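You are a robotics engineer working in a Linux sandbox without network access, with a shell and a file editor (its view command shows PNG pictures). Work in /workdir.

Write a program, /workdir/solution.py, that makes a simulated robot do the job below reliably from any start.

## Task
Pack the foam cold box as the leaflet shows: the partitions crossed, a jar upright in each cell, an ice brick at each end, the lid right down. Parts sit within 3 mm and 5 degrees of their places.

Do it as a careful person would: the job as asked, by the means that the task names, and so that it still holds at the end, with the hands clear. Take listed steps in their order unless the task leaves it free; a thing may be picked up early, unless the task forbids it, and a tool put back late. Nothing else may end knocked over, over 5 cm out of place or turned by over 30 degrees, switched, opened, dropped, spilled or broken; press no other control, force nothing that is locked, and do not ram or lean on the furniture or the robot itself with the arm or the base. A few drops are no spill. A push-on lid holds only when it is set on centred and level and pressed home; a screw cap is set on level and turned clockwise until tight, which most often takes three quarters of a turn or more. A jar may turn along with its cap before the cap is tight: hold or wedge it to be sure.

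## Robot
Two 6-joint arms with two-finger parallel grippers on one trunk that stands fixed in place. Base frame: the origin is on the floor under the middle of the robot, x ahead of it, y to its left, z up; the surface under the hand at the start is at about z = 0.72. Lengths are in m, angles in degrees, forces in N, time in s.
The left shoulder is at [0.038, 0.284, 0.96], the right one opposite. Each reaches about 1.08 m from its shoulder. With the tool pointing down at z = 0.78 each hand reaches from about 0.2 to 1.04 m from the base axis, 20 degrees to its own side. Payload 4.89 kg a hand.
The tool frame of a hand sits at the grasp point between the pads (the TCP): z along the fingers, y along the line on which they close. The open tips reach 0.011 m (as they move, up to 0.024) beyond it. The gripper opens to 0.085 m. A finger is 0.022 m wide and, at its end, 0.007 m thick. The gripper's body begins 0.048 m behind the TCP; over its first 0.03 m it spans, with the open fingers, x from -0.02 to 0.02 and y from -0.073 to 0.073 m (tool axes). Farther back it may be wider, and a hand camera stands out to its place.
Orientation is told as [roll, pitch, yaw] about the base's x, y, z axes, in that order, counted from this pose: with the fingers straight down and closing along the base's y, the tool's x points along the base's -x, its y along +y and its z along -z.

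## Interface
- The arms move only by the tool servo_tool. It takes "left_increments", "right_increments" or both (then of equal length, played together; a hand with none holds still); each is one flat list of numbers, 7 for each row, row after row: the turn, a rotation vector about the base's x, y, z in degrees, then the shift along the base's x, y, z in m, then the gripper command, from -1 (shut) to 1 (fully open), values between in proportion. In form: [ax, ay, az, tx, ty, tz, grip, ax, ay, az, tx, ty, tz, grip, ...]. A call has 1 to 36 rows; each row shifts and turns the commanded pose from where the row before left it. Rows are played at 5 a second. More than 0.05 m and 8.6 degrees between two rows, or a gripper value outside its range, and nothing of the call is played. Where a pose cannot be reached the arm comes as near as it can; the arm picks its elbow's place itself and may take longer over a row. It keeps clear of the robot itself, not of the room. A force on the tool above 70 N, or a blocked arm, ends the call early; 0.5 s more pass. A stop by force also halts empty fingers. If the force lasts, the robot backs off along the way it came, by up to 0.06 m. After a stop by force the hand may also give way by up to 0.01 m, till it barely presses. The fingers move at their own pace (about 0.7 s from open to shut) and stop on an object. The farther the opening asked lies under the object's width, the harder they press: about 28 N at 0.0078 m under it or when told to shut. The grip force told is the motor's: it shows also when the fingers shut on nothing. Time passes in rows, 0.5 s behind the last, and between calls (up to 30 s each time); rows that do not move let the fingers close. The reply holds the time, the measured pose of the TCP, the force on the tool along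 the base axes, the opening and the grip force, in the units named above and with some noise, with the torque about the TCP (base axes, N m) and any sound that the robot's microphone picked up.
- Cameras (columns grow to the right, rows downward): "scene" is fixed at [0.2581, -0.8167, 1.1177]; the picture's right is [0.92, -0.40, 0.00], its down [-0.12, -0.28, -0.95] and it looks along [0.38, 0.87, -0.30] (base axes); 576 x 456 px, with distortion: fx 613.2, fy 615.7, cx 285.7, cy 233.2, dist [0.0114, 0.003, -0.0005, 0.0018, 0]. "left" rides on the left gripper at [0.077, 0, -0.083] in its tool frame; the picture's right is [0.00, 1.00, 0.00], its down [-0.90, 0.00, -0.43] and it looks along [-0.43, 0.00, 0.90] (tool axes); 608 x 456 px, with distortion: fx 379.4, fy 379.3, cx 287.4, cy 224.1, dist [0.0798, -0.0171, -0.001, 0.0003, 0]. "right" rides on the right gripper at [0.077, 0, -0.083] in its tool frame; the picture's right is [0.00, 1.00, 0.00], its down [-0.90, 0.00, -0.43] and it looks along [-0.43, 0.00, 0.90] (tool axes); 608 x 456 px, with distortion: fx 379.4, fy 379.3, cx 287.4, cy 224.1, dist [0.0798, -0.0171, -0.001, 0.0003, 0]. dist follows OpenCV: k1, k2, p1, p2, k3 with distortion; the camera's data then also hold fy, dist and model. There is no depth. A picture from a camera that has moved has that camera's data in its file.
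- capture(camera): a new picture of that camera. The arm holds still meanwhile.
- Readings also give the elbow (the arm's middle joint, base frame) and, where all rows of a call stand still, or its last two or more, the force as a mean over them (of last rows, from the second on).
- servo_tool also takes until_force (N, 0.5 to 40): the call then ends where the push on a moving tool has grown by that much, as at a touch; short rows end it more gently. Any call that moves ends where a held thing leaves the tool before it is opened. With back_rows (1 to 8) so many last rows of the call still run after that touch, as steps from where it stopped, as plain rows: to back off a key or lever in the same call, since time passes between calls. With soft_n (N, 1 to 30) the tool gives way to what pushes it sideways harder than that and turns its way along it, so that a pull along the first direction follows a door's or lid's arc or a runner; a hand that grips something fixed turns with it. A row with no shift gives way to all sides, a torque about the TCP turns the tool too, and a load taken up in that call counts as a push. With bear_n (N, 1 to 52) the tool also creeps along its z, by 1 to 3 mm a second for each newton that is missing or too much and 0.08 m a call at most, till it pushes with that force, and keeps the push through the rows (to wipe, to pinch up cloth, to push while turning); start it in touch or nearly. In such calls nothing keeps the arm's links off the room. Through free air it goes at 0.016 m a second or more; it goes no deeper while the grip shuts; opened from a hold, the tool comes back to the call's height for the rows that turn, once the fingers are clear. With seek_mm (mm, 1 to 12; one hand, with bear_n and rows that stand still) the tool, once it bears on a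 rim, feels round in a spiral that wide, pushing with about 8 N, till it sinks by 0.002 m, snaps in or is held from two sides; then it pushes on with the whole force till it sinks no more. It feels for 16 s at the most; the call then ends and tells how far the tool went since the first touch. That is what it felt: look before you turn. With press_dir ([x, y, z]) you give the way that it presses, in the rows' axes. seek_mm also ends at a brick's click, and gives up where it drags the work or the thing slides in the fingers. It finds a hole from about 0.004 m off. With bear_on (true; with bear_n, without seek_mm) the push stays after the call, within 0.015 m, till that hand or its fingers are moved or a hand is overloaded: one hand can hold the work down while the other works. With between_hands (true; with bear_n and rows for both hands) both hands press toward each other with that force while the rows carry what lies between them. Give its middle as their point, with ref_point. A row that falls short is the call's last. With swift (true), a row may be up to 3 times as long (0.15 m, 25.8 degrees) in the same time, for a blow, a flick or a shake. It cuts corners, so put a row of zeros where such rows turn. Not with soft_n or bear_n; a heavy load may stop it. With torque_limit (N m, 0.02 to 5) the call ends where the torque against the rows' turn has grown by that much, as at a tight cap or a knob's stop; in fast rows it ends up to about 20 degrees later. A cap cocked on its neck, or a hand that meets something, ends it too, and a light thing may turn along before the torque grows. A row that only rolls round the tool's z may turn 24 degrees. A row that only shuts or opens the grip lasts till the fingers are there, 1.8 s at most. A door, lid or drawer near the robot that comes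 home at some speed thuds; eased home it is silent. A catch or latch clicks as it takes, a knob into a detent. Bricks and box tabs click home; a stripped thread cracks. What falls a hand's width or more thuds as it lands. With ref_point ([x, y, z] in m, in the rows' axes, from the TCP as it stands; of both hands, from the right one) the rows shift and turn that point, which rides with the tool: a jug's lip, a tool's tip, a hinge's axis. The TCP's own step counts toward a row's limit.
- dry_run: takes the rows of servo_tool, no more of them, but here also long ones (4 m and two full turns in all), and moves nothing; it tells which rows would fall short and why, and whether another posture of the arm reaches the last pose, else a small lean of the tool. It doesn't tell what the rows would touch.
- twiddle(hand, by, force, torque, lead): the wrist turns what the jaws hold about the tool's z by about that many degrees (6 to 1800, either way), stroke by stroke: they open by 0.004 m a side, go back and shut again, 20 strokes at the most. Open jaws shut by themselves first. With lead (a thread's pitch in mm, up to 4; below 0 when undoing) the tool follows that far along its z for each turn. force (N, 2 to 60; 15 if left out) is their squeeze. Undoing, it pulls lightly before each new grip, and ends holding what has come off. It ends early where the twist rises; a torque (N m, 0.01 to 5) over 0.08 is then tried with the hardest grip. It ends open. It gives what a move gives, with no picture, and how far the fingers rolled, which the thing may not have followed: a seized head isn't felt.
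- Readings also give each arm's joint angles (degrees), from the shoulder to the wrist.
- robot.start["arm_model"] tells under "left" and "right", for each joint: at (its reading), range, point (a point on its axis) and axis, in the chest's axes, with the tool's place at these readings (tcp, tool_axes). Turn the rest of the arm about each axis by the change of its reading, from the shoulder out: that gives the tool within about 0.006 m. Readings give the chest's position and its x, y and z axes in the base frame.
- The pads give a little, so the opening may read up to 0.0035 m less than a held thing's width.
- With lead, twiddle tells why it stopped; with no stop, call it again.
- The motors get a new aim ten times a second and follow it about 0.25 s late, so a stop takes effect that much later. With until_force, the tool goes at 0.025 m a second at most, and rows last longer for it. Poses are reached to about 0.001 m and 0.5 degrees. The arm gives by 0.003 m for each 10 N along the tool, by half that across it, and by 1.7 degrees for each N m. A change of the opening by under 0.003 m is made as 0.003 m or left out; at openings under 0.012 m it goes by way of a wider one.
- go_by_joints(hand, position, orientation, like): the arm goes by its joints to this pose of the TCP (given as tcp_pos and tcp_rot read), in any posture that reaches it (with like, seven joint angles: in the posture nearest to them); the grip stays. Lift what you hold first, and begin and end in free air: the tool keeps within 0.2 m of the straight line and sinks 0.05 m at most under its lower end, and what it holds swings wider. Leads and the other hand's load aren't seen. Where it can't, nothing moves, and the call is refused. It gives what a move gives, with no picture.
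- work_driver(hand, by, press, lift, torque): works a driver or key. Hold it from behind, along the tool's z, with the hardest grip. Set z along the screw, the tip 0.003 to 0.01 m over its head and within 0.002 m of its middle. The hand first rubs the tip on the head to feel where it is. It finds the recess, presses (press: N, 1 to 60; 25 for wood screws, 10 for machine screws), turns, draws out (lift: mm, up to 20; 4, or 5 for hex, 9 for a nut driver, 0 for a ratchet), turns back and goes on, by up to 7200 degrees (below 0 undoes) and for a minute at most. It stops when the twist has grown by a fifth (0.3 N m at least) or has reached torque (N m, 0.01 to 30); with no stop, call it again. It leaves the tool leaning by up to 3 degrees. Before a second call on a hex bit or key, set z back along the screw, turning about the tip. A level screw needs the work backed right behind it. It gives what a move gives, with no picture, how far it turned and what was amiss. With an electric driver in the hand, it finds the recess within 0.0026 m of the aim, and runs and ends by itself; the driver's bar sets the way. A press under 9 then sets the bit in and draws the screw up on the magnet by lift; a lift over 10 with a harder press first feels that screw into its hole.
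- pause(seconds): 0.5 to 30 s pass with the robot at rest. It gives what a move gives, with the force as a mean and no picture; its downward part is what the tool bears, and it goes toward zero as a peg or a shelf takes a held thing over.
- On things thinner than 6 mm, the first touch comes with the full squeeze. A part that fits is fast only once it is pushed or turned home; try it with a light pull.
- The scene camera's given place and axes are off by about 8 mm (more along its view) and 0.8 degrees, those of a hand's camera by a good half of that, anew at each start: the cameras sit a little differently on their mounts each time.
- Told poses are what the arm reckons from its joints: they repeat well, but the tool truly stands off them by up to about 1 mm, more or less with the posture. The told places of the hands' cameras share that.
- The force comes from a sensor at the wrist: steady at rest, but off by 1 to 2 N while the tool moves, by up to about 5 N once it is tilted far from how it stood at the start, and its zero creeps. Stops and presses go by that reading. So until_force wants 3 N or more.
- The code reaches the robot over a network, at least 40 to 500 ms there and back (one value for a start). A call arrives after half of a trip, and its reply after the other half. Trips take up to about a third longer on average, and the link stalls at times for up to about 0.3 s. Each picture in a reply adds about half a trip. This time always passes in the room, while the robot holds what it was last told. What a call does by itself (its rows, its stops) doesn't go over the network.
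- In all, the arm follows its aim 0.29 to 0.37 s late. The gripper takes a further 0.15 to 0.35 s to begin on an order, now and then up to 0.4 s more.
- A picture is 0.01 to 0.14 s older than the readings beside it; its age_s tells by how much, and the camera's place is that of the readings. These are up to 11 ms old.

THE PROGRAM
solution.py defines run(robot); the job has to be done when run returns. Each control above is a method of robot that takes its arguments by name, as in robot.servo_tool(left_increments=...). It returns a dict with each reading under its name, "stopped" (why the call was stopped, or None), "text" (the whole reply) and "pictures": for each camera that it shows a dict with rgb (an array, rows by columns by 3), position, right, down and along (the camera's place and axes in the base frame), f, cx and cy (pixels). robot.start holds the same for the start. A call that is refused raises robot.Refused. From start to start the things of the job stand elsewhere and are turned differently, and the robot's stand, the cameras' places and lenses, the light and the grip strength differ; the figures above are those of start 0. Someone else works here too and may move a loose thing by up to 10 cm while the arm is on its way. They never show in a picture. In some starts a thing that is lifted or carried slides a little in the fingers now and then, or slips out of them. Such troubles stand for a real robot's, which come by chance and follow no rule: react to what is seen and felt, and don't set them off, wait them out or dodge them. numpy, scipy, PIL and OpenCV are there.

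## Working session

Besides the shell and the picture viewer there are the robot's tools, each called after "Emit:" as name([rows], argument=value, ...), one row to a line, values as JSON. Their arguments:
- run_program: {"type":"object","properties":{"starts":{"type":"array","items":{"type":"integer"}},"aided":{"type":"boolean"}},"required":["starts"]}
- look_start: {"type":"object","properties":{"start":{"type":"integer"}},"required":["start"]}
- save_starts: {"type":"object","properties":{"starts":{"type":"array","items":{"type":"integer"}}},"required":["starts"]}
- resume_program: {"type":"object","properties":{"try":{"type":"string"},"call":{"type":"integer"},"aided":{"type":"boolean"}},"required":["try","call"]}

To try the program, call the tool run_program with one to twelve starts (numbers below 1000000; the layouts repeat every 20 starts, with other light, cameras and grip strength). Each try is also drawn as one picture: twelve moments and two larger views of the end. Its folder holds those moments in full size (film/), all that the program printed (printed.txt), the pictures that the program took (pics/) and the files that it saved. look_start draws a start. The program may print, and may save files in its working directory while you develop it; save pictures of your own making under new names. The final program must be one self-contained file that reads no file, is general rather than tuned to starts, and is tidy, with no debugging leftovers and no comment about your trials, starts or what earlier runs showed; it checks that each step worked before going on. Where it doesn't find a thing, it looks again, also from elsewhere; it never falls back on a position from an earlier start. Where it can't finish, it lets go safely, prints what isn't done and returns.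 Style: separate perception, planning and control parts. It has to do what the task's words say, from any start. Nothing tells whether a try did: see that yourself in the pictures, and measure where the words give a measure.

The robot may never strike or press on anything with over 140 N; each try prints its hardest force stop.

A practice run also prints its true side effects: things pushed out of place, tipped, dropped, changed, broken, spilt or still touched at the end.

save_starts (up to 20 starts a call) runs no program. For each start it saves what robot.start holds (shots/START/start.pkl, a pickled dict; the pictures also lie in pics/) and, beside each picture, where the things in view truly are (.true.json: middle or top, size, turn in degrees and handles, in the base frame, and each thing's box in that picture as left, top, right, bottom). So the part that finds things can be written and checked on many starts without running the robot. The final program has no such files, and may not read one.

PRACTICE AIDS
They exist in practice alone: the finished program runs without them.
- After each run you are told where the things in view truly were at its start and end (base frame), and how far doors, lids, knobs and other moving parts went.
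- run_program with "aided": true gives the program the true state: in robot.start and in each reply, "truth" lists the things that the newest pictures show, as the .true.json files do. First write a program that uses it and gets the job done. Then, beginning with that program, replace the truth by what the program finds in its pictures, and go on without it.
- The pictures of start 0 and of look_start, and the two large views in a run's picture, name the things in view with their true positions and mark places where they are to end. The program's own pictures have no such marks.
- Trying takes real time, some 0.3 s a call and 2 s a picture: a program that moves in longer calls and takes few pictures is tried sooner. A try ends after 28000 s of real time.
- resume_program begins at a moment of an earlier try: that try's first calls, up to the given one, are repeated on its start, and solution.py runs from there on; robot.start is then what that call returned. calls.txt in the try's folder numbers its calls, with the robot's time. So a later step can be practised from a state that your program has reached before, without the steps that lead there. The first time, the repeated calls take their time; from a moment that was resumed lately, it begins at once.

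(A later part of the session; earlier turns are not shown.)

Emit:
run_program(starts=[200,201,202,203,204,205,206,207,208,209,210,219])

```text
start 200: the program ran to its end; ended at 579 s after 290 calls; force stops 0; side effects: none; picture: runs/043_start200/film.png
truly, at the start (base frame, m): foam cold box middle [0.659, -0.045, 0.755], turned -90.0 degrees; short partition middle [0.528, 0.301, 0.754], turned -93.0 degrees; long partition middle [0.58, 0.298, 0.754], turned -93.0 degrees; crab roe jar middle [0.607, -0.247, 0.76], turned -85.0 degrees; crab roe jar middle [0.614, -0.331, 0.76], turned -85.0 degrees; crab roe jar middle [0.525, -0.254, 0.76], turned -85.0 degrees; crab roe jar middle [0.532, -0.338, 0.76], turned -85.0 degrees; blue ice brick middle [0.717, -0.24, 0.759], turned -85.0 degrees; blue ice brick middle [0.723, -0.32, 0.759], turned -85.0 degrees; foam lid middle [0.706, 0.29, 0.759], turned -93.0 degrees; red tape gun middle [0.654, -0.486, 0.749], turned 2.0 degrees; partition rack middle [0.648, 0.293, 0.732], turned -93.0 degrees; jar tray middle [0.635, -0.287, 0.727], turned -85.0 degrees; new waybill label middle [0.595, -0.615, 0.795], turned -90.0 degrees; label feeder middle [0.621, -0.615, 0.757], turned -90.0 degrees; cold box leaflet middle [0.932, -0.067, 0.853], turned -91.0 degrees
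truly, at the end (base frame, m): foam cold box middle [0.66, -0.045, 0.755], turned -90.0 degrees; foam lid middle [0.66, -0.046, 0.812], turned -90.0 degrees; new waybill label middle [0.595, -0.615, 0.795], turned -90.0 degrees; red tape gun middle [0.654, -0.486, 0.749], turned 2.0 degrees; label feeder middle [0.621, -0.615, 0.757], turned -90.0 degrees; jar tray middle [0.635, -0.287, 0.727], turned -85.0 degrees; partition rack middle [0.648, 0.293, 0.732], turned -93.0 degrees
Setback: the lid slipped out of the fingers.
Done: the box is packed and the lid is right down.

start 201: the program ran to its end; ended at 524 s after 270 calls; force stops 0; side effects: none; picture: runs/043_start201/film.png
truly, at the start (base frame, m): foam cold box middle [0.7, -0.04, 0.755], turned -90.0 degrees; short partition middle [0.586, 0.291, 0.754], turned -89.0 degrees; long partition middle [0.638, 0.292, 0.754], turned -89.0 degrees; crab roe jar middle [0.66, -0.248, 0.76], turned -96.0 degrees; crab roe jar middle [0.651, -0.332, 0.76], turned -96.0 degrees; crab roe jar middle [0.578, -0.24, 0.76], turned -96.0 degrees; crab roe jar middle [0.569, -0.323, 0.76], turned -96.0 degrees; blue ice brick middle [0.769, -0.262, 0.759], turned -96.0 degrees; blue ice brick middle [0.76, -0.342, 0.759], turned -96.0 degrees; foam lid middle [0.764, 0.295, 0.759], turned -89.0 degrees; jar tray middle [0.68, -0.293, 0.727], turned -96.0 degrees; new waybill label middle [0.645, -0.615, 0.795], turned -90.0 degrees; red tape gun middle [0.704, -0.486, 0.749], turned 2.0 degrees; partition rack middle [0.706, 0.294, 0.732], turned -89.0 degrees; label feeder middle [0.671, -0.615, 0.757], turned -90.0 degrees
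truly, at the end (base frame, m): foam cold box middle [0.7, -0.04, 0.755], turned -90.0 degrees; foam lid middle [0.7, -0.04, 0.812], turned -90.0 degrees; new waybill label middle [0.645, -0.615, 0.795], turned -90.0 degrees; red tape gun middle [0.704, -0.486, 0.749], turned 2.0 degrees; label feeder middle [0.671, -0.615, 0.757], turned -90.0 degrees; jar tray middle [0.68, -0.293, 0.727], turned -96.0 degrees; partition rack middle [0.706, 0.294, 0.732], turned -89.0 degrees
Done: the box is packed and the lid is right down.

start 202: the program ran to its end; ended at 506 s after 269 calls; force stops 0; side effects: none; picture: runs/043_start202/film.png
truly, at the start (base frame, m): foam cold box middle [0.742, -0.091, 0.755], turned -91.0 degrees; short partition middle [0.629, 0.255, 0.754], turned -91.0 degrees; long partition middle [0.681, 0.253, 0.754], turned -91.0 degrees; crab roe jar middle [0.725, -0.301, 0.76], turned -84.0 degrees; crab roe jar middle [0.733, -0.385, 0.76], turned -84.0 degrees; crab roe jar middle [0.643, -0.309, 0.76], turned -84.0 degrees; crab roe jar middle [0.652, -0.393, 0.76], turned -84.0 degrees; blue ice brick middle [0.834, -0.292, 0.759], turned -84.0 degrees; blue ice brick middle [0.842, -0.371, 0.759], turned -84.0 degrees; foam lid middle [0.807, 0.251, 0.759], turned -91.0 degrees; jar tray middle [0.754, -0.34, 0.727], turned -84.0 degrees; new waybill label middle [0.695, -0.665, 0.795], turned -90.0 degrees; partition rack middle [0.749, 0.252, 0.732], turned -91.0 degrees; red tape gun middle [0.754, -0.536, 0.749], turned 2.0 degrees
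truly, at the end (base frame, m): foam cold box middle [0.742, -0.091, 0.755], turned -91.0 degrees; foam lid middle [0.743, -0.091, 0.812], turned -91.0 degrees; new waybill label middle [0.695, -0.665, 0.795], turned -90.0 degrees
Done: the box is packed and the lid is right down.

start 203: the program ran to its end; ended at 554 s after 293 calls; force stops 0; side effects: none; picture: runs/043_start203/film.png
truly, at the start (base frame, m): foam cold box middle [0.75, 0.06, 0.755], turned -90.0 degrees; short partition middle [0.627, 0.384, 0.754], turned -91.0 degrees; long partition middle [0.679, 0.383, 0.754], turned -91.0 degrees; crab roe jar middle [0.702, -0.145, 0.76], turned -94.0 degrees; crab roe jar middle [0.696, -0.228, 0.76], turned -94.0 degrees; crab roe jar middle [0.62, -0.139, 0.76], turned -94.0 degrees; crab roe jar middle [0.614, -0.223, 0.76], turned -94.0 degrees; blue ice brick middle [0.811, -0.154, 0.759], turned -94.0 degrees; blue ice brick middle [0.806, -0.234, 0.759], turned -94.0 degrees; foam lid middle [0.841, 0.386, 0.759], turned 164.0 degrees; jar tray middle [0.724, -0.188, 0.727], turned -94.0 degrees; red tape gun middle [0.753, -0.386, 0.749], turned 2.0 degrees; new waybill label middle [0.695, -0.515, 0.795], turned -90.0 degrees; label feeder middle [0.721, -0.515, 0.757], turned -90.0 degrees; partition rack middle [0.747, 0.382, 0.732], turned -91.0 degrees
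truly, at the end (base frame, m): foam cold box middle [0.751, 0.06, 0.755], turned -90.0 degrees; foam lid middle [0.75, 0.059, 0.812], turned 90.0 degrees; new waybill label middle [0.695, -0.515, 0.795], turned -90.0 degrees; label feeder middle [0.721, -0.515, 0.757], turned -90.0 degrees; partition rack middle [0.747, 0.382, 0.732], turned -91.0 degrees; red tape gun middle [0.753, -0.386, 0.749], turned 2.0 degrees
Done: the box is packed and the lid is right down.

start 204: the program ran to its end; ended at 521 s after 267 calls; force stops 0; side effects: none; picture: runs/043_start204/film.png
truly, at the start (base frame, m): foam cold box middle [0.757, 0.059, 0.755], turned -83.0 degrees; short partition middle [0.607, 0.386, 0.754], turned -90.0 degrees; long partition middle [0.659, 0.387, 0.754], turned -90.0 degrees; crab roe jar middle [0.712, -0.159, 0.76], turned -83.0 degrees; crab roe jar middle [0.722, -0.243, 0.76], turned -83.0 degrees; crab roe jar middle [0.631, -0.169, 0.76], turned -83.0 degrees; crab roe jar middle [0.64, -0.252, 0.76], turned -83.0 degrees; blue ice brick middle [0.822, -0.149, 0.759], turned -83.0 degrees; blue ice brick middle [0.831, -0.228, 0.759], turned -83.0 degrees; foam lid middle [0.821, 0.423, 0.759], turned -37.0 degrees; jar tray middle [0.742, -0.198, 0.727], turned -83.0 degrees; red tape gun middle [0.753, -0.386, 0.749], turned 2.0 degrees; partition rack middle [0.727, 0.387, 0.732], turned -90.0 degrees; new waybill label middle [0.695, -0.515, 0.795], turned -90.0 degrees; label feeder middle [0.721, -0.515, 0.757], turned -90.0 degrees
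truly, at the end (base frame, m): foam cold box middle [0.758, 0.059, 0.755], turned -83.0 degrees; foam lid middle [0.758, 0.059, 0.812], turned -83.0 degrees; new waybill label middle [0.695, -0.515, 0.795], turned -90.0 degrees; label feeder middle [0.721, -0.515, 0.757], turned -90.0 degrees; partition rack middle [0.727, 0.387, 0.732], turned -90.0 degrees; red tape gun middle [0.753, -0.386, 0.749], turned 2.0 degrees
Done: the box is packed and the lid is right down.

start 205: the program ran to its end; ended at 693 s after 305 calls; force stops 0; side effects: none; picture: runs/043_start205/film.png
truly, at the start (base frame, m): foam cold box middle [0.74, 0.009, 0.755], turned -122.0 degrees; short partition middle [0.639, 0.331, 0.754], turned -87.0 degrees; long partition middle [0.691, 0.333, 0.754], turned -87.0 degrees; crab roe jar middle [0.697, -0.215, 0.76], turned -87.0 degrees; crab roe jar middle [0.701, -0.299, 0.76], turned -87.0 degrees; crab roe jar middle [0.615, -0.219, 0.76], turned -87.0 degrees; crab roe jar middle [0.619, -0.303, 0.76], turned -87.0 degrees; blue ice brick middle [0.807, -0.212, 0.759], turned -87.0 degrees; blue ice brick middle [0.811, -0.291, 0.759], turned -87.0 degrees; foam lid middle [0.8, 0.374, 0.759], turned -95.0 degrees; jar tray middle [0.724, -0.256, 0.727], turned -87.0 degrees; red tape gun middle [0.753, -0.436, 0.749], turned 2.0 degrees; new waybill label middle [0.695, -0.565, 0.795], turned -90.0 degrees; label feeder middle [0.721, -0.565, 0.757], turned -90.0 degrees; partition rack middle [0.759, 0.337, 0.732], turned -87.0 degrees
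truly, at the end (base frame, m): foam cold box middle [0.741, 0.009, 0.755], turned -122.0 degrees; foam lid middle [0.741, 0.009, 0.812], turned -122.0 degrees; new waybill label middle [0.695, -0.565, 0.795], turned -90.0 degrees; label feeder middle [0.721, -0.565, 0.757], turned -90.0 degrees; red tape gun middle [0.753, -0.436, 0.749], turned 2.0 degrees
Done: the box is packed and the lid is right down.

start 206: the program ran to its end; ended at 556 s after 285 calls; force stops 0; side effects: none; picture: runs/043_start206/film.png
truly, at the start (base frame, m): foam cold box middle [0.7, 0.101, 0.755], turned -90.0 degrees; short partition middle [0.552, 0.43, 0.754], turned -88.0 degrees; long partition middle [0.604, 0.431, 0.754], turned -88.0 degrees; crab roe jar middle [0.696, -0.115, 0.76], turned -89.0 degrees; crab roe jar middle [0.698, -0.199, 0.76], turned -89.0 degrees; crab roe jar middle [0.614, -0.117, 0.76], turned -89.0 degrees; crab roe jar middle [0.616, -0.201, 0.76], turned -89.0 degrees; blue ice brick middle [0.806, -0.114, 0.759], turned -89.0 degrees; blue ice brick middle [0.808, -0.194, 0.759], turned -89.0 degrees; foam lid middle [0.73, 0.435, 0.759], turned -88.0 degrees; new waybill label middle [0.645, -0.465, 0.795], turned -90.0 degrees; partition rack middle [0.672, 0.434, 0.732], turned -88.0 degrees; red tape gun middle [0.703, -0.336, 0.749], turned 2.0 degrees; jar tray middle [0.722, -0.156, 0.727], turned -89.0 degrees; label feeder middle [0.671, -0.465, 0.757], turned -90.0 degrees
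truly, at the end (base frame, m): foam cold box middle [0.701, 0.102, 0.755], turned -90.0 degrees; foam lid middle [0.702, 0.101, 0.812], turned -90.0 degrees; new waybill label middle [0.645, -0.465, 0.795], turned -90.0 degrees; label feeder middle [0.671, -0.465, 0.757], turned -90.0 degrees; partition rack middle [0.672, 0.434, 0.732], turned -88.0 degrees; red tape gun middle [0.703, -0.336, 0.749], turned 2.0 degrees
Done: the box is packed and the lid is right down.

start 207: the program ran to its end; ended at 521 s after 269 calls; force stops 0; side effects: none; picture: runs/043_start207/film.png
truly, at the start (base frame, m): foam cold box middle [0.72, 0.003, 0.755], turned -81.0 degrees; short partition middle [0.622, 0.342, 0.754], turned -92.0 degrees; long partition middle [0.674, 0.34, 0.754], turned -92.0 degrees; crab roe jar middle [0.731, -0.215, 0.76], turned -90.0 degrees; crab roe jar middle [0.731, -0.299, 0.76], turned -90.0 degrees; crab roe jar middle [0.649, -0.215, 0.76], turned -90.0 degrees; crab roe jar middle [0.649, -0.299, 0.76], turned -90.0 degrees; blue ice brick middle [0.841, -0.218, 0.759], turned -90.0 degrees; blue ice brick middle [0.841, -0.298, 0.759], turned -90.0 degrees; foam lid middle [0.8, 0.335, 0.759], turned -92.0 degrees; red tape gun middle [0.753, -0.436, 0.749], turned 2.0 degrees; new waybill label middle [0.695, -0.565, 0.795], turned -90.0 degrees; jar tray middle [0.756, -0.258, 0.727], turned -90.0 degrees; label feeder middle [0.721, -0.565, 0.757], turned -90.0 degrees; partition rack middle [0.742, 0.338, 0.732], turned -92.0 degrees
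truly, at the end (base frame, m): foam cold box middle [0.718, 0.003, 0.755], turned -81.0 degrees; foam lid middle [0.718, 0.003, 0.812], turned -81.0 degrees; new waybill label middle [0.695, -0.565, 0.795], turned -90.0 degrees; label feeder middle [0.721, -0.565, 0.757], turned -90.0 degrees; partition rack middle [0.739, 0.338, 0.732], turned -92.0 degrees; red tape gun middle [0.753, -0.436, 0.749], turned 2.0 degrees
Done: the box is packed and the lid is right down.

start 208: the program ran to its end; ended at 538 s after 268 calls; force stops 0; side effects: none; picture: runs/043_start208/film.png
truly, at the start (base frame, m): foam cold box middle [0.724, -0.045, 0.755], turned -89.0 degrees; short partition middle [0.604, 0.292, 0.754], turned -91.0 degrees; long partition middle [0.656, 0.292, 0.754], turned -91.0 degrees; crab roe jar middle [0.662, -0.249, 0.76], turned -94.0 degrees; crab roe jar middle [0.657, -0.332, 0.76], turned -94.0 degrees; crab roe jar middle [0.581, -0.243, 0.76], turned -94.0 degrees; crab roe jar middle [0.575, -0.327, 0.76], turned -94.0 degrees; blue ice brick middle [0.772, -0.258, 0.759], turned -94.0 degrees; blue ice brick middle [0.767, -0.338, 0.759], turned -94.0 degrees; foam lid middle [0.824, 0.328, 0.758], turned 86.0 degrees; new waybill label middle [0.645, -0.615, 0.795], turned -90.0 degrees; partition rack middle [0.724, 0.291, 0.732], turned -91.0 degrees; label feeder middle [0.671, -0.615, 0.757], turned -90.0 degrees; red tape gun middle [0.704, -0.486, 0.749], turned 2.0 degrees; jar tray middle [0.684, -0.292, 0.727], turned -94.0 degrees
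truly, at the end (base frame, m): foam cold box middle [0.725, -0.045, 0.755], turned -89.0 degrees; foam lid middle [0.724, -0.045, 0.812], turned 91.0 degrees; new waybill label middle [0.645, -0.615, 0.795], turned -90.0 degrees; red tape gun middle [0.704, -0.486, 0.749], turned 2.0 degrees; label feeder middle [0.671, -0.615, 0.757], turned -90.0 degrees; jar tray middle [0.684, -0.292, 0.727], turned -94.0 degrees; partition rack middle [0.724, 0.291, 0.732], turned -91.0 degrees
Done: the box is packed and the lid is right down.

start 209: the program ran to its end; ended at 565 s after 291 calls; force stops 0; side effects: none; picture: runs/043_start209/film.png
truly, at the start (base frame, m): foam cold box middle [0.78, 0.05, 0.755], turned -79.0 degrees; short partition middle [0.655, 0.409, 0.754], turned -92.0 degrees; long partition middle [0.707, 0.408, 0.754], turned -92.0 degrees; crab roe jar middle [0.716, -0.16, 0.76], turned -89.0 degrees; crab roe jar middle [0.717, -0.244, 0.76], turned -89.0 degrees; crab roe jar middle [0.634, -0.161, 0.76], turned -89.0 degrees; crab roe jar middle [0.635, -0.245, 0.76], turned -89.0 degrees; blue ice brick middle [0.826, -0.161, 0.759], turned -89.0 degrees; blue ice brick middle [0.827, -0.241, 0.759], turned -89.0 degrees; foam lid middle [0.872, 0.418, 0.759], turned -25.0 degrees; jar tray middle [0.742, -0.202, 0.727], turned -89.0 degrees; red tape gun middle [0.753, -0.386, 0.749], turned 2.0 degrees; new waybill label middle [0.695, -0.515, 0.795], turned -90.0 degrees; label feeder middle [0.721, -0.515, 0.757], turned -90.0 degrees; partition rack middle [0.775, 0.406, 0.732], turned -92.0 degrees
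truly, at the end (base frame, m): foam cold box middle [0.781, 0.05, 0.755], turned -78.0 degrees; foam lid middle [0.781, 0.05, 0.812], turned -78.0 degrees; new waybill label middle [0.695, -0.515, 0.795], turned -90.0 degrees; label feeder middle [0.721, -0.515, 0.757], turned -90.0 degrees; red tape gun middle [0.753, -0.386, 0.749], turned 2.0 degrees
Done: the box is packed and the lid is right down.

start 210: the program ran to its end; ended at 559 s after 286 calls; force stops 0; side effects: none; picture: runs/043_start210/film.png
truly, at the start (base frame, m): foam cold box middle [0.682, -0.05, 0.755], turned -99.0 degrees; short partition middle [0.579, 0.307, 0.754], turned -90.0 degrees; long partition middle [0.631, 0.307, 0.754], turned -90.0 degrees; crab roe jar middle [0.678, -0.256, 0.76], turned -88.0 degrees; crab roe jar middle [0.681, -0.34, 0.76], turned -88.0 degrees; crab roe jar middle [0.597, -0.259, 0.76], turned -88.0 degrees; crab roe jar middle [0.599, -0.343, 0.76], turned -88.0 degrees; blue ice brick middle [0.788, -0.255, 0.759], turned -88.0 degrees; blue ice brick middle [0.791, -0.335, 0.759], turned -88.0 degrees; foam lid middle [0.757, 0.308, 0.759], turned -90.0 degrees; red tape gun middle [0.704, -0.486, 0.749], turned 2.0 degrees; jar tray middle [0.705, -0.297, 0.727], turned -88.0 degrees; new waybill label middle [0.645, -0.615, 0.795], turned -90.0 degrees; partition rack middle [0.699, 0.308, 0.732], turned -90.0 degrees; label feeder middle [0.671, -0.615, 0.757], turned -90.0 degrees
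truly, at the end (base frame, m): foam cold box middle [0.682, -0.049, 0.755], turned -99.0 degrees; foam lid middle [0.681, -0.049, 0.812], turned -99.0 degrees; new waybill label middle [0.645, -0.615, 0.795], turned -90.0 degrees; red tape gun middle [0.704, -0.486, 0.749], turned 2.0 degrees; label feeder middle [0.671, -0.615, 0.757], turned -90.0 degrees; partition rack middle [0.698, 0.308, 0.732], turned -90.0 degrees; jar tray middle [0.705, -0.297, 0.727], turned -88.0 degrees
Setback: the jar slipped out of the fingers.
Done: the box is packed and the lid is right down.

start 219: the program ran to its end; ended at 507 s after 269 calls; force stops 0; side effects: none; picture: runs/043_start219/film.png
truly, at the start (base frame, m): foam cold box middle [0.686, -0.044, 0.755], turned -111.0 degrees; short partition middle [0.582, 0.309, 0.754], turned -99.0 degrees; long partition middle [0.633, 0.302, 0.754], turned -99.0 degrees; crab roe jar middle [0.674, -0.26, 0.76], turned -93.0 degrees; crab roe jar middle [0.67, -0.344, 0.76], turned -93.0 degrees; crab roe jar middle [0.592, -0.256, 0.76], turned -93.0 degrees; crab roe jar middle [0.588, -0.34, 0.76], turned -93.0 degrees; blue ice brick middle [0.784, -0.268, 0.759], turned -93.0 degrees; blue ice brick middle [0.78, -0.348, 0.759], turned -93.0 degrees; foam lid middle [0.757, 0.283, 0.759], turned -99.0 degrees; jar tray middle [0.697, -0.304, 0.727], turned -93.0 degrees; new waybill label middle [0.645, -0.615, 0.795], turned -90.0 degrees; red tape gun middle [0.704, -0.486, 0.749], turned 2.0 degrees; label feeder middle [0.671, -0.615, 0.757], turned -90.0 degrees; partition rack middle [0.7, 0.291, 0.732], turned -99.0 degrees
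truly, at the end (base frame, m): foam cold box middle [0.687, -0.044, 0.755], turned -111.0 degrees; foam lid middle [0.687, -0.044, 0.812], turned -111.0 degrees; new waybill label middle [0.645, -0.615, 0.795], turned -90.0 degrees; red tape gun middle [0.704, -0.486, 0.749], turned 2.0 degrees; label feeder middle [0.671, -0.615, 0.757], turned -90.0 degrees; jar tray middle [0.697, -0.304, 0.727], turned -93.0 degrees; partition rack middle [0.7, 0.291, 0.732], turned -99.0 degrees
Done: the box is packed and the lid is right down.
```

```bash
cd /workdir && cp solution.py tmp/solution_043.py && cat t47.py && (time OMP_NUM_THREADS=1 timeout 560 python3 t47.py 043) 2>&1 | tail -40
```

```text
from replay import *
from multiprocessing import Pool
def job(run):
    p,fs=setup(run); rows=[]
    for i,views in triplets(p,fs):
        p.inspect(views)
        for k,place in enumerate(CONTENTS):
            g=place.shape in PARTITIONS
            if g and any(o.shape is JAR for o in p.packed): continue
            fits=[(box,fit_packed(place.shape,v,box@place.pose,0 if g else .012)) for v,box in views]
            poses=[relative(b,f.pose) for b,f in fits if f]
            if poses:
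                d=sorted(misplacement(place.shape,a,b)*1000 for a,b in itertools.combinations(poses,2))
                rows.append((run[5:],i,k,place.shape.name,len(views),[round(float(f.support),2) for _,f in fits if f],[round(float(x),1) for x in d],place in p.packed and round(misplacement(place.shape,p.packed[place],place.pose)*1000,1)))
    return rows,' '.join('%s%.1f'%(pl.shape.name[0],misplacement(pl.shape,p.packed[pl],pl.pose)*1000) for pl in CONTENTS if pl in p.packed)
runs=sorted(glob.glob('runs/%s*'%sys.argv[1])); res=Pool(2).map(job,runs)
rows=sum((r for r,_ in res),[])
for run,(_,s) in zip(runs,res): print(run[5:],s)
for n in {r[3] for r in rows}:
    rs=[r for r in rows if r[3]==n]
    print(n,len(rs),'nfits',Counter(len(r[5]) for r in rs),'closest pair pct',np.percentile([r[6][0] for r in rs if r[6]],[50,90,100]),'widest',np.percentile([r[6][-1] for r in rs if r[6]],[50,90,100]),'2nd support',np.percentile([sorted(r[5])[-2] for r in rs if r[6]],[0,10,50]))
for r in rows:
    if len(r[5])<3 or r[6][0]>2 or r[7] is False: print(r)
043_start200 s0.3 l0.7 j0.2 j0.7 j0.8 j1.3 i1.4 i1.5
043_start201 s0.6 l0.8 j0.5 j0.2 j0.3 j1.4 i1.2 i0.8
043_start202 s0.4 l0.8 j0.4 j0.7 j1.4 j1.1 i0.7 i0.6
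043_start203 s0.6 l0.5 j0.6 j0.1 j1.6 j0.6 i0.7 i1.3
043_start204 s0.3 l0.4 j0.7 j0.7 j0.6 j1.0 i0.7 i0.7
043_start205 s0.7 l0.4 j0.7 j1.0 j0.4 j0.9 i0.5 i0.5
043_start206 s0.4 l0.5 j1.0 j0.4 j0.7 j0.1 i0.9 i1.3
043_start207 s0.4 l1.0 j0.4 j0.5 j1.8 j0.3 i0.5 i0.9
043_start208 s0.4 l0.4 j1.0 j0.4 j0.5 j0.7 i1.3 i1.6
043_start209 s1.0 l0.3 j0.6 j1.1 j0.4 j1.0 i0.8 i1.7
043_start210 s0.4 l1.1 j0.3 j0.3 j0.9 j1.5 i0.7 i1.0
043_start219 s0.9 l0.6 j1.0 j0.2 j0.8 j1.1 i0.9 i0.6
ice brick 40 nfits Counter({3: 40}) closest pair pct [0.7  1.41 1.6 ] widest [1.6  2.11 2.8 ] 2nd support [0.79  0.858 0.93 ]
long partition 12 nfits Counter({3: 12}) closest pair pct [0.5  0.88 0.9 ] widest [0.9  1.38 1.5 ] 2nd support [0.75  0.779 0.88 ]
jar 225 nfits Counter({3: 225}) closest pair pct [0.3 0.9 1.4] widest [0.7 2.1 2.9] 2nd support [0.73 0.81 0.92]
short partition 24 nfits Counter({3: 24}) closest pair pct [0.6 0.9 1.4] widest [1.8 2.2 2.8] 2nd support [0.72 0.74 0.86]

real	2m3.033s
user	3m59.753s
sys	0m1.417s
```

View /workdir/runs/043_start200/film.png

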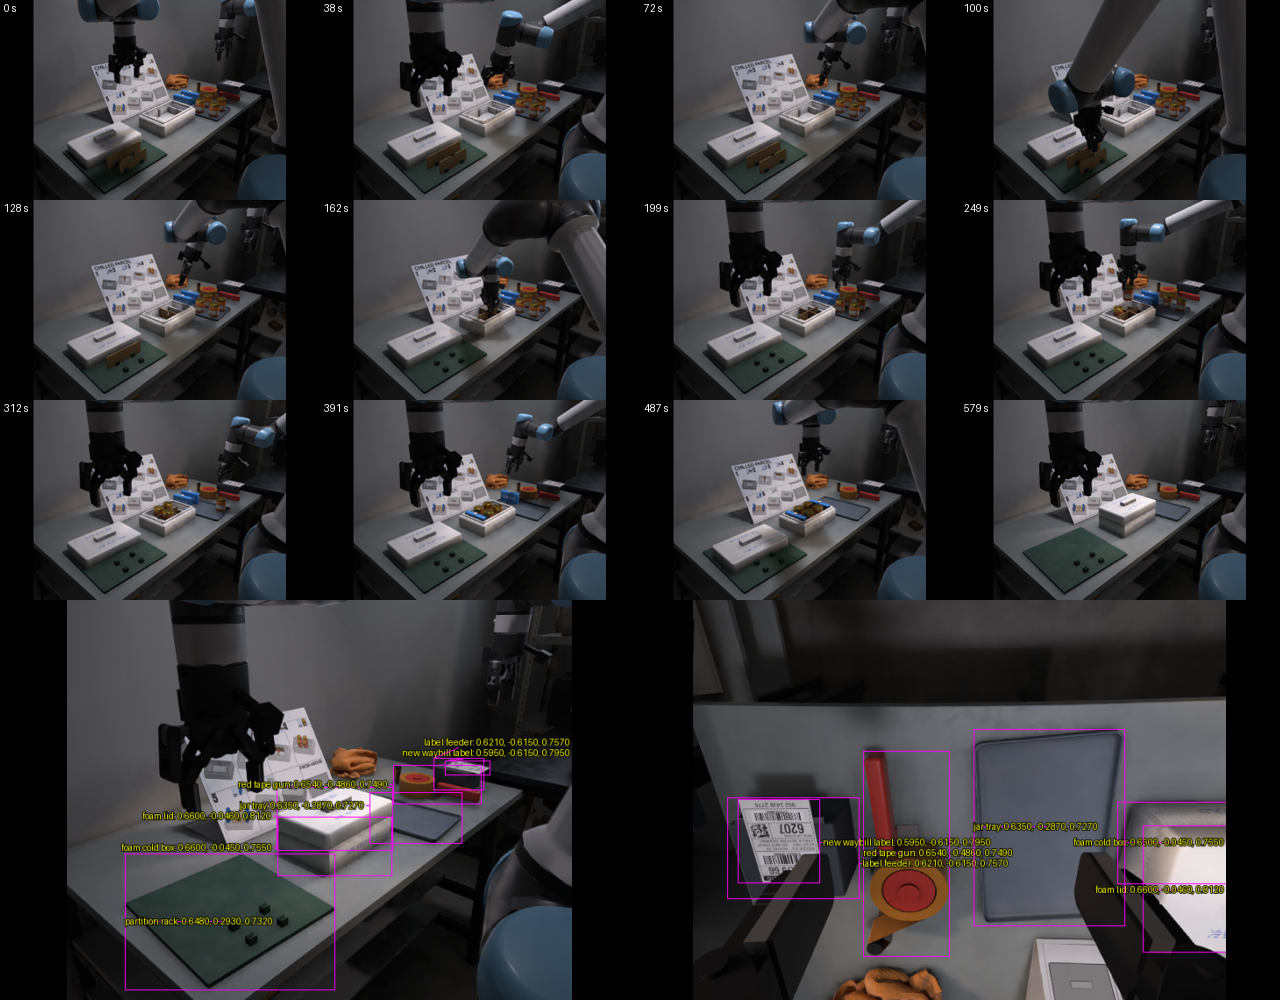

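```bash
cd /workdir && grep -l "partition slipped" runs/*/printed.txt; echo; grep -c "" runs/*/printed.txt | wc -l; echo; grep -H "slipped" runs/0{38,39,43}*/printed.txt; cat devwrap.py; cat exp.sh; ls
```

```text
runs/032_start65/printed.txt
runs/034_start13/printed.txt
runs/038_start105/printed.txt

186

runs/038_start105/printed.txt:Setback: the short partition slipped out of the fingers.
runs/038_start109/printed.txt:Setback: the jar slipped out of the fingers.
runs/043_start200/printed.txt:Setback: the lid slipped out of the fingers.
runs/043_start210/printed.txt:Setback: the jar slipped out of the fingers.


# ---- development logging only
import pickle, traceback, time as _time
_LOG, _SHOTS, _EV = [], [], []
_NAMES = {'foam cold box': BOX, 'foam lid': LID, 'short partition': SHORT_CARD, 'long partition': LONG_CARD, 'crab roe jar': JAR, 'blue ice brick': BRICK}
_T = [None]
_stack = lambda: '/'.join(f.name for f in traceback.extract_stack()[:-2] if f.filename == traceback.extract_stack()[-1].filename and f.name not in ('run', 'step', '_w', '_play', '_look', '<genexpr>', '<listcomp>', 'travel'))
def _err(shape, pose):
    best = None
    for t in _T[0] or []:
        if _NAMES.get(t['name']) is shape:
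            c = t['centre']; T = upright(c[0], c[1], c[2] - t['size'][2] / 2, t['yaw'] + (90 if shape is BRICK else 0))
            d = relative(T, pose) if not shape.round else relative(upright(*T[:3, 3]), pose)
            e = [round(float(x), 1) for x in (*d[:3, 3] * 1000, 0 if shape.round else wrap(yaw_of(d)))]
            if best is None or np.hypot(*e[:2]) < np.hypot(*best[:2]): best = e
    return best
def _ev(*a): _EV.append((len(_LOG), len(_SHOTS) - 1, ' '.join(str(x) for x in a)))
def _fit(shape, f): return 'None' if f is None else 'v%.2f s%.2f w%.2f err %s' % (f.visible, f.support, f.weakest, _err(shape, f.pose))
def _wrap(name, fn):
    real = globals()[name]
    def _w(*a, **k):
        r = real(*a, **k); fn(r, *a, **k); return r
    globals()[name] = _w
_wrap('spot', lambda r, shape, *a, **k: _ev('spot', _stack(), shape.name, _fit(shape, r)))
def _lid(r, views, *a):
    T = [t for t in _T[0] or [] if t['name'] == 'foam lid']
    _ev('lid', _stack(), len(views), r is not None and (apply(r, (0, 0, .03)).round(3), round(tilt_of(r), 1), T and (((apply(r, (0, 0, .03)) - T[0]['centre']) * 1000).round(1), round(wrap(yaw_of(r) - T[0]['yaw']), 1))), T and T[0]['tilt'])
_wrap('find_lid', _lid)
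_wrap('fit_held', lambda r, shape, *a, **k: _ev('held', shape.name, _fit(shape, r), 'tilt %.1f' % tilt_of(r.pose)))
_wrap('fit_packed', lambda r, shape, view, pose, play: r and _ev('packed', shape.name, _fit(shape, r)))
_wrap('calibrate', lambda r, v, f: _ev('calib', len(v), (r[0][:3, 3] * 1000).round(1), _err(BOX, r[1]), 'rms %.2f' % r[2]))
_wrap('clings', lambda r, *a: _ev('clings', r))
_wrap('consensus', lambda r, shape, poses: poses and _ev('consensus', shape.name, len(poses), [tuple((p[:2, 3] * 1000).round(1).tolist()) for p in poses], r is not None))
def _refine(r, shape, *a, **k):
    caller = traceback.extract_stack()[-3].name
    if hasattr(Packer, caller): _ev('refine', caller, shape.name, _fit(shape, r))
_wrap('refine', _refine)
def _note(what, shape, pose):
    if pose is None: return
    c = apply(pose, shape.middle); T = [t for t in _T[0] or [] if _NAMES.get(t['name']) is shape]
    t = min(T, key=lambda t: np.linalg.norm(c - t['centre'])) if T else None
    _ev(what, _stack(), shape.name, c.round(3), 'tilt %.0f' % tilt_of(pose), t and ('err', ((c - t['centre']) * 1000).round(0), t['tilt']))
_wrap('fit_fallen', lambda r, shape, *a, **k: _note('fallen', shape, r))
_wrap('sharpen', lambda r, shape, *a, **k: _note('sharp', shape, r))
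_cp = Packer.choose_pickup
def _w(s, shape, pose):
    h, g = _cp(s, shape, pose)
    if h is None: _ev('pickup none', pose is None); return h, g
    t = pose @ g.tool
    _ev('pickup', h.side, 'lean %.0f twist %.0f slant %.0f' % (180 - tilt_of(t), twist_of(t), g.slant), g.width, round(g.opening, 3), apply(g.tool, (0, 0, tip_length(g.width))).round(3)); return h, g
Packer.choose_pickup = _w
_ho = Packer.hand_over
def _w(s, giver, g, turn):
    _ev('handover', giver.side, 'slant %.0f twists %.0f %.0f' % (g.slant, twist_of(turn @ np.linalg.inv(giver.load.pose)), twist_of(turn @ g.tool)), g.width, round(g.opening, 3), apply(g.tool, (0, 0, tip_length(g.width))).round(3))
    return _ho(s, giver, g, turn)
Packer.hand_over = _w
_DROPS = 0
_LIDS = 0
_print = print
def print(*a): _ev('PRINT', *a); _print(*a)
_press = Hand.press
def _w(s, tool, force):
    r = _press(s, tool, force); _ev('press', force, round(r, 4)); return r
Hand.press = _w
class _Robot:
    def __init__(s, r): s.r = r; s.start = r.start; s.Refused = r.Refused; s.hands = {}; _T[0] = r.start.get('truth'); s.n = 0; s.loads = []; s.rows = 0
    def sabotage(s, k):
        if not hasattr(s, 'rng'):
            s.rng = np.random.default_rng(int(s.start['pictures']['left']['rgb'].sum())); s.drops = {int(i): s.rng.uniform(3.5, 15) for i in s.rng.choice(8, abs(_DROPS), replace=False)}
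            if _DROPS < 0: s.drops = {int(s.rng.integers(4)): s.rng.uniform(3, 6), int(s.rng.integers(5, 7)): s.rng.uniform(3, 6)}
        side = 'left' if 'left_increments' in k else 'right'; h = s.hands[side]; tag = _stack()
        if not h.load or h.load.shape in PARTITIONS or 'stand_up' in tag or not tag.startswith(('take/rise', 'insert/move', 'close_box/move')): return
        if not any(l is h.load for l in s.loads):
            s.loads.append(h.load); s.rows = 0
            if h.load.shape is LID:
                s.drops = {}
                if sum(l.shape is LID for l in s.loads) <= _LIDS: s.drops[len(s.loads) - 1] = (s.rng.integers(2) + (h.pose[0, 3] > 9), s.rng.uniform(.15, .85))
        if h.load.shape is LID:
            s.rows += 1; inc = np.reshape(k[side + '_increments'], (-1, 7)); at = s.drops.get(len(s.loads) - 1)
            if at and (inc[:, 4].sum() < -.15 or (at[0] == 0 and s.rng.random() < .5 and len(inc) > 4)):
                j = int(at[1] * len(inc)); inc = np.vstack([inc, np.tile([0, 0, 0, 0, 0, 0, inc[0, 6]], (3, 1))]); inc[j:j + 3, 6] = 2 * (h.width + 0.006) / .085 - 1
                k[side + '_increments'] = inc[:36].ravel().tolist(); del s.drops[len(s.loads) - 1]; _ev('PRINT Setback-dropper', 'lid', j, len(inc))
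            return
        at = s.drops.get(len(s.loads) - 1); inc = np.reshape(k[side + '_increments'], (-1, 7))
        if at is not None and s.rows + len(inc) > at:
            j = max(int(at - s.rows), 0); inc = np.vstack([inc, np.tile([0, 0, 0, 0, 0, 0, -1.], (3, 1))]); inc[j:j + 3, 6] = 2 * (h.width + 0.004) / .085 - 1
            if _DROPS < 0:
                t = np.array([*s.rng.uniform(-5, 5, 2), 0, 0, 0, 0, -1]); u = t * (-1, -1, 1, 1, 1, 1, 1); inc = np.vstack([inc[:j], t, t, t * (0, 0, 0, 0, 0, 0, 1), inc[j:], u, u])
            k[side + '_increments'] = inc[:36].ravel().tolist(); del s.drops[len(s.loads) - 1]; _ev('PRINT Setback-dropper', h.load.shape.name, tag, j, len(inc))
        s.rows += len(inc)
    def servo_tool(s, **k):
        if _DROPS or _LIDS: s.sabotage(k)
        o = s.r.servo_tool(**k); _T[0] = o.get('truth'); s.n += 1
        side = 'left' if 'left_increments' in k else 'right'; inc = np.reshape(k[side + '_increments'], (-1, 7))
        _LOG.append(dict(side=side, tag=_stack(), n=s.n, w=(inc[0, 6] + 1) / 2 * .085, kw={a: b for a, b in k.items() if 'incr' not in a}, o=o)); return o
    def dry_run(s, **k):
        o = s.r.dry_run(**k); s.n += 1
        if 'fall short' in o['text']: _ev('dry', o['text'][:150])
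        return o
    def capture(s, camera):
        o = s.r.capture(camera=camera); _T[0] = o.get('truth'); s.n += 1
        p = dict(o['pictures'][camera]); p.pop('rgb'); h = s.hands[camera]
        _SHOTS.append(dict(name=_stack(), side=camera, pic=p, truth=_T[0], tcp=h.pose, w=h.width, mount=h.mount, call=len(_LOG), n=s.n, box=s.packer.box,
                           load=h.load and (h.load.shape.name, h.load.pose))); return o
def run(robot):
    r = _Robot(robot); r.packer = p = Packer(r); r.hands = {h.side: h for h in p.hands}
    try: p.run()
    except Exception: _ev('CRASH', traceback.format_exc()); raise
    finally: pickle.dump(dict(log=_LOG, shots=_SHOTS, ev=_EV), open('meta.pkl', 'wb'))
_MOVES = 0
_grasp, _moved, _rng = Packer.grasp, Counter(), np.random.default_rng()
def _true(name):
    return [(upright(t['centre'][0], t['centre'][1], t['centre'][2] - t['size'][2] / 2, t['yaw'] + (90 if 'brick' in name else 0)), t) for t in _KNOWN.get(name, []) if t['tilt'] < 3]
_KNOWN = {}
def _learn():
    for T in [s['truth'] for s in _SHOTS]:
        for name in {t['name'] for t in T}: _KNOWN[name] = [t for t in T if t['name'] == name]
def _mover(s, hand, shape, pose):
    _learn(); name = {v: k for k, v in _NAMES.items()}
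    if shape is LONG_CARD:
        src = facing(_true('foam lid')[0][0], 15); gap = clearance(LID, src, apply(pose, shape.skin(.004)[0])); want = _rng.uniform(.005, .016)
        dst = frame(-pose[:3, 1] * np.sign(relative(pose, src)[1, 3]) * (gap - want)) @ src; shape = LID
    else:
        src = min((p for p, _ in _true(name[shape])), key=lambda p: apart(p, pose)); src = upright(*src[:3, 3]) if shape.round else facing(src, 15)
        others = [(sh, p) for n, sh in _NAMES.items() for p, _ in _true(n) if apart(p, src) > .01]
        pts = cloud(others, .004)[0]
        for p, t in _true('red tape gun'): pts = np.vstack([pts, apply(p, skin([Solid(t['size'][0] / 2, t['size'][1] / 2, 0, .058)], .006)[0])])
        base, bt = _true('partition rack' if shape is LID else 'jar tray')[0]; half = np.array(bt['size'][:2]) / 2; best = None
        for _ in range(400):
            a, d = _rng.uniform(0, 6.28), _rng.uniform(.02, .1)
            dst = upright(d * np.cos(a), d * np.sin(a)) @ src @ upright(yaw=_rng.uniform(-80, 80) if shape.round else _rng.uniform(-30, 30))
            out = (np.abs(apply(relative(base, dst), shape.skin(.004)[0])[:, :2]) - half).max(axis=1)
            if shape is LID:
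                if (np.abs(relative(base, dst)[:2, 3]) - half).max() > -.015: continue
            elif out.min() > .002: dst = at_height(dst, TABLE)
            elif out.max() > -.008: continue
            gap = clearance(shape, dst, pts); H = HANDLING[shape]
            if gap > .002 and clearance(gripper(H.widths[0], H.release), dst @ tool_on_part(shape, 0), pts) > .001 and (shape is LID or gap < .01 or _rng.random() < .05):
                best = dst; break
        if best is None: return
    tool = tool_on_part(shape, 0)
    if not hand.reaches([at_height(src, CARRY) @ tool, at_height(dst, CARRY) @ tool]): return
    _ev('PRINT Setback-mover', shape.name, (1000 * (dst - src)[:3, 3]).round(), round(wrap(yaw_of(dst) - yaw_of(src))), 'gap %.3f' % (want if 'want' in dir() else gap))
    _grasp(s, hand, shape, src, 0)
    if shape is LID: s.shift(hand, dst)
    else:
        tool = np.linalg.inv(hand.load.pose); hand.travel(at_height(dst, CARRY) @ tool); hand.lower(upright(z=-.005) @ dst @ tool, 5); s.let_go(hand)
    hand.rise()
def _w(s, hand, shape, pose, lean):
    _moved[shape] += 1; tag = _stack()
    if _MOVES and 'move_lid' not in tag:
        if (shape is LONG_CARD and _moved[shape] == 1) or (shape is JAR and _moved[shape] in (1, 3)) or (shape is BRICK and _moved[shape] == 1) or (shape is LID and 'close_box' in tag and not _moved['lid']):
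            _moved['lid'] += shape is LID; _mover(s, hand, shape, pose)
    return _grasp(s, hand, shape, pose, lean)
Packer.grasp = _w
#!/bin/bash
cd /workdir; cat src/[a-f]_*.py exp/$1.py > solution.py; python3 -c "import solution"
ana1.py
ana2.py
build.sh
calls.py
collect.py
data.py
dev.py
devwrap.py
ex1.py
ex2.py
ex3.py
ex4.py
exp
exp.sh
fal.py
geo0.py
lib0.py
lib1.py
m1.py
m2.py
pics
replay.py
runs
shots
show_truth.py
showlog.py
slides.py
solution.py
src
start0
sub.py
summ.py
t1.py
t10.py
t11.py
t12.py
t13.py
t14.py
t15.py
t16.py
t17.py
t18.py
t19.py
t2.py
t20.py
t21.py
t22.py
t23.py
t24.py
t25.py
t26.py
t27.py
t28.py
t29.py
t3.py
t30.py
t31.py
t32.py
t33.py
t34.py
t35.py
t36.py
t37.py
t38.py
t39.py
t4.py
t40.py
t41.py
t42.py
t43.py
t44.py
t45.py
t46.py
t47.py
t48.py
t49.py
t5.py
t50.py
t6.py
t7.py
t8.py
t9.py
tmp
view.py
```

```bash
cd /workdir && cat replay.py sub.py data.py summ.py; ls exp* 2>/dev/null | head -40; cat exp/e16.py 2>/dev/null || cat e16.py
```

```text
import glob,json,sys
exec(''.join(open(f).read() for f in sorted(glob.glob('/workdir/src/[a-f]_*.py'))))
from data import grid
from dev import draw
CAM=frame(CAMERA_PLACE,Rotation.from_matrix(np.array([[0,1,0],[-.9043,0,-.4269],[-.4269,0,.9043]]).T).as_matrix())
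def load(f,mount=np.eye(4),w=.085):
    v=View(dict(json.load(open(f[:-3]+'json')),rgb=cv2.imread(f)[:,:,::-1].copy()),mount); v.tool=v.told@np.linalg.inv(CAM); v.hide_fingers(v.tool,w); v.file=f; return v
def tool_of(f):
    j=json.load(open(f[:-3]+'json')); return frame(j['position'],np.array([j['right'],j['down'],j['along']]).T)@np.linalg.inv(CAM)
class FakeHand:
    def __init__(s,side,fs): s.side=side; s.outward=1 if side=='left' else -1; s.fs=[f for f in fs if side in f]; s.it=iter(s.fs); s.calibrated=False; s.mount=np.eye(4)
    def look_from(s,tool): return load(next(s.it),s.mount)
def setup(run):
    fs=[f for f in sorted(glob.glob(run+'/pics/*.png'),key=lambda f:int(f.split('/')[-1].split('_')[0])) if '/000_' not in f]
    p=Packer.__new__(Packer); p.hands=[FakeHand('left',fs),FakeHand('right',fs)]; p.box=None; p.packed={}
    p.sweep=[(h,np.array([x,y*h.outward,TABLE+.06])) for x,y in SWEEP for h in p.hands]
    for h in p.hands[::-1]: p.calibrate(h)
    return p,fs
def triplets(p,fs):
    for i in range(10,len(fs)-2):
        t=[tool_of(f) for f in fs[i:i+3]]
        if all(alike(a,box_viewpoint(p.box,*s))>.9 for a,s in zip(t,[OVERHEAD_VIEW,*INSPECTION_VIEWS])):
            h=p.hands['right' in fs[i]]; out=[]
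            for f in fs[i:i+3]:
                v=load(f,h.mount); fit=spot(BOX,v.without_parts(),p.box,LEVEL if not out else TRACKING,wide=False)
                if fit: out.append((v,levelled(fit.pose)))
                if fit and f==fs[i]: p.box=on_table(fit.pose)
            yield i,out
def sub(f,*pairs):
    s=open(f).read()
    for a,b in pairs:
        assert a in s,(f,a)
        s=s.replace(a,b)
    open(f,'w').write(s)
def between(f,a,b,new):
    s=open(f).read(); i=s.index(a); j=s.index(b,i) if b else len(s)
    open(f,'w').write(s[:i]+new+s[j:])
import pickle,glob,cv2,numpy as np
def shots(run):
    m=pickle.load(open(run+'/meta.pkl','rb')); fs=[f for f in sorted(glob.glob(run+'/pics/*.png')) if not f.split('/')[-1].startswith('000_')]
    assert len(fs)==len(m['shots']),(len(fs),len(m['shots']))
    for s,f in zip(m['shots'],fs): s['file']=f; s['run']=run
    return m['shots']
def pic(s): return dict(s['pic'],rgb=cv2.imread(s['file'])[:,:,::-1].copy())
def grid(out,ims,cols):
    h=max(i.shape[0] for i in ims); w=max(i.shape[1] for i in ims)
    ims=[cv2.copyMakeBorder(i,0,h-i.shape[0],0,w-i.shape[1],0) for i in ims]
    while len(ims)%cols: ims.append(ims[0]*0)
    cv2.imwrite(out,np.vstack([np.hstack(ims[i:i+cols]) for i in range(0,len(ims),cols)]))
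import pickle,sys,glob,re,numpy as np
NOM={'short partition':[(0,0)],'long partition':[(0,0)],'crab roe jar':[(a*34.8,b*30.8) for a in(-1,1) for b in(-1,1)],'blue ice brick':[(90.5,0),(-90.5,0)]}
def final(m):
    for s in m['shots'][::-1]:
        T=s['truth'] or []; b=[t for t in T if t['name']=='foam cold box']
        if b and 'look_into_box' in s['name']: break
    else: return ''
    b=b[0]; a=np.radians(b['yaw']); out=[]
    for t in T:
        if t['name'] in NOM:
            d=(np.array(t['centre'])-b['centre'])*1000; u,v=d[0]*np.cos(a)+d[1]*np.sin(a),-d[0]*np.sin(a)+d[1]*np.cos(a)
            if abs(u)<130 and abs(v)<85:
                e=min(np.hypot(u-x,v-y) for x,y in NOM[t['name']]); z=d[2]-{'s':4,'l':4,'c':15,'b':14}[t['name'][0]]
                out.append('%s%.1f'%(t['name'][0],e)+('/z%.0f'%z if abs(z)>.5 else '')+('/t%d'%t['tilt'] if t['tilt']>1 else ''))
    return ' '.join(out)
for r in sorted(glob.glob('runs/%s_*'%sys.argv[1])):
    m=pickle.load(open(r+'/meta.pkl','rb'))
    ev=[t for _,_,t in m['ev']]
    print(r[5:],final(m),'| reseats',sum(l['tag'].startswith('reseat/shut_on/set') for l in m['log']),'clings',sum(t=='clings True' for t in ev),[t[6:] for t in ev if t.startswith('press')])
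    if len(sys.argv)>2:
        for c,k,t in m['ev']:
            if t.startswith(('PRINT Set','CRASH')): print('    ',c,k,t[6:])
exp.sh

exp:
e1.py
e10.py
e11.py
e12.py
e13.py
e14.py
e15.py
e16.py
e2.py
e3.py
e4.py
e5.py
e6.py
e7.py
e8.py
e9.py
def run(robot):
    L=Hand(robot,'left'); L.opening=0; real=robot.servo_tool; last={}
    class W:
        Refused=robot.Refused
        def servo_tool(s,**k): last['o']=real(**k); return last['o']
        def capture(s,**k): last['c']=robot.capture(**k); return last['c']
    L.robot=W()
    def show(tag):
        L.look(); o=last['c']; t=[t for t in o['truth'] if t['name']=='short partition'][0]
        print(tag,L.pose[:3,3].round(4),last.get('o',{}).get('left_ft_force'),L.width,L.grip_force,(last.get('o',{}).get('stopped') or '')[:70],t['centre'],t['tilt'],t['yaw'],t['size']); return t
    show('start')
    L.move(upright(-.06,-.25,-.06)@L.aim@nudge((0,0,0,25,0,0))); L.set_opening(.03); L.rest(6); L.rise()
    L.look_from(viewpoint(L.aim[:3,3]*(1,1,0)+(0,0,.72),.3)); t=show('dropped')
    yaw=t['yaw'] if t['size'][0]>t['size'][1] else t['yaw']+90
    tool=pointing((*t['centre'][:2],.72+.02),wrap(yaw)); L.opening=.058
    L.move(upright(z=.03)@tool); show('over'); L.lower(upright(z=-.006)@tool,4); show('touch')
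    L.move(upright(z=.0015)@L.aim); L.set_opening(.047); show('47'); L.move(upright(z=.03)@L.aim); show('lift'); L.set_opening(0); show('shut'); L.rest(10)
    L.move(upright(z=.1)@L.aim@nudge((0,0,0,0,40,0))); show('tilt')
```

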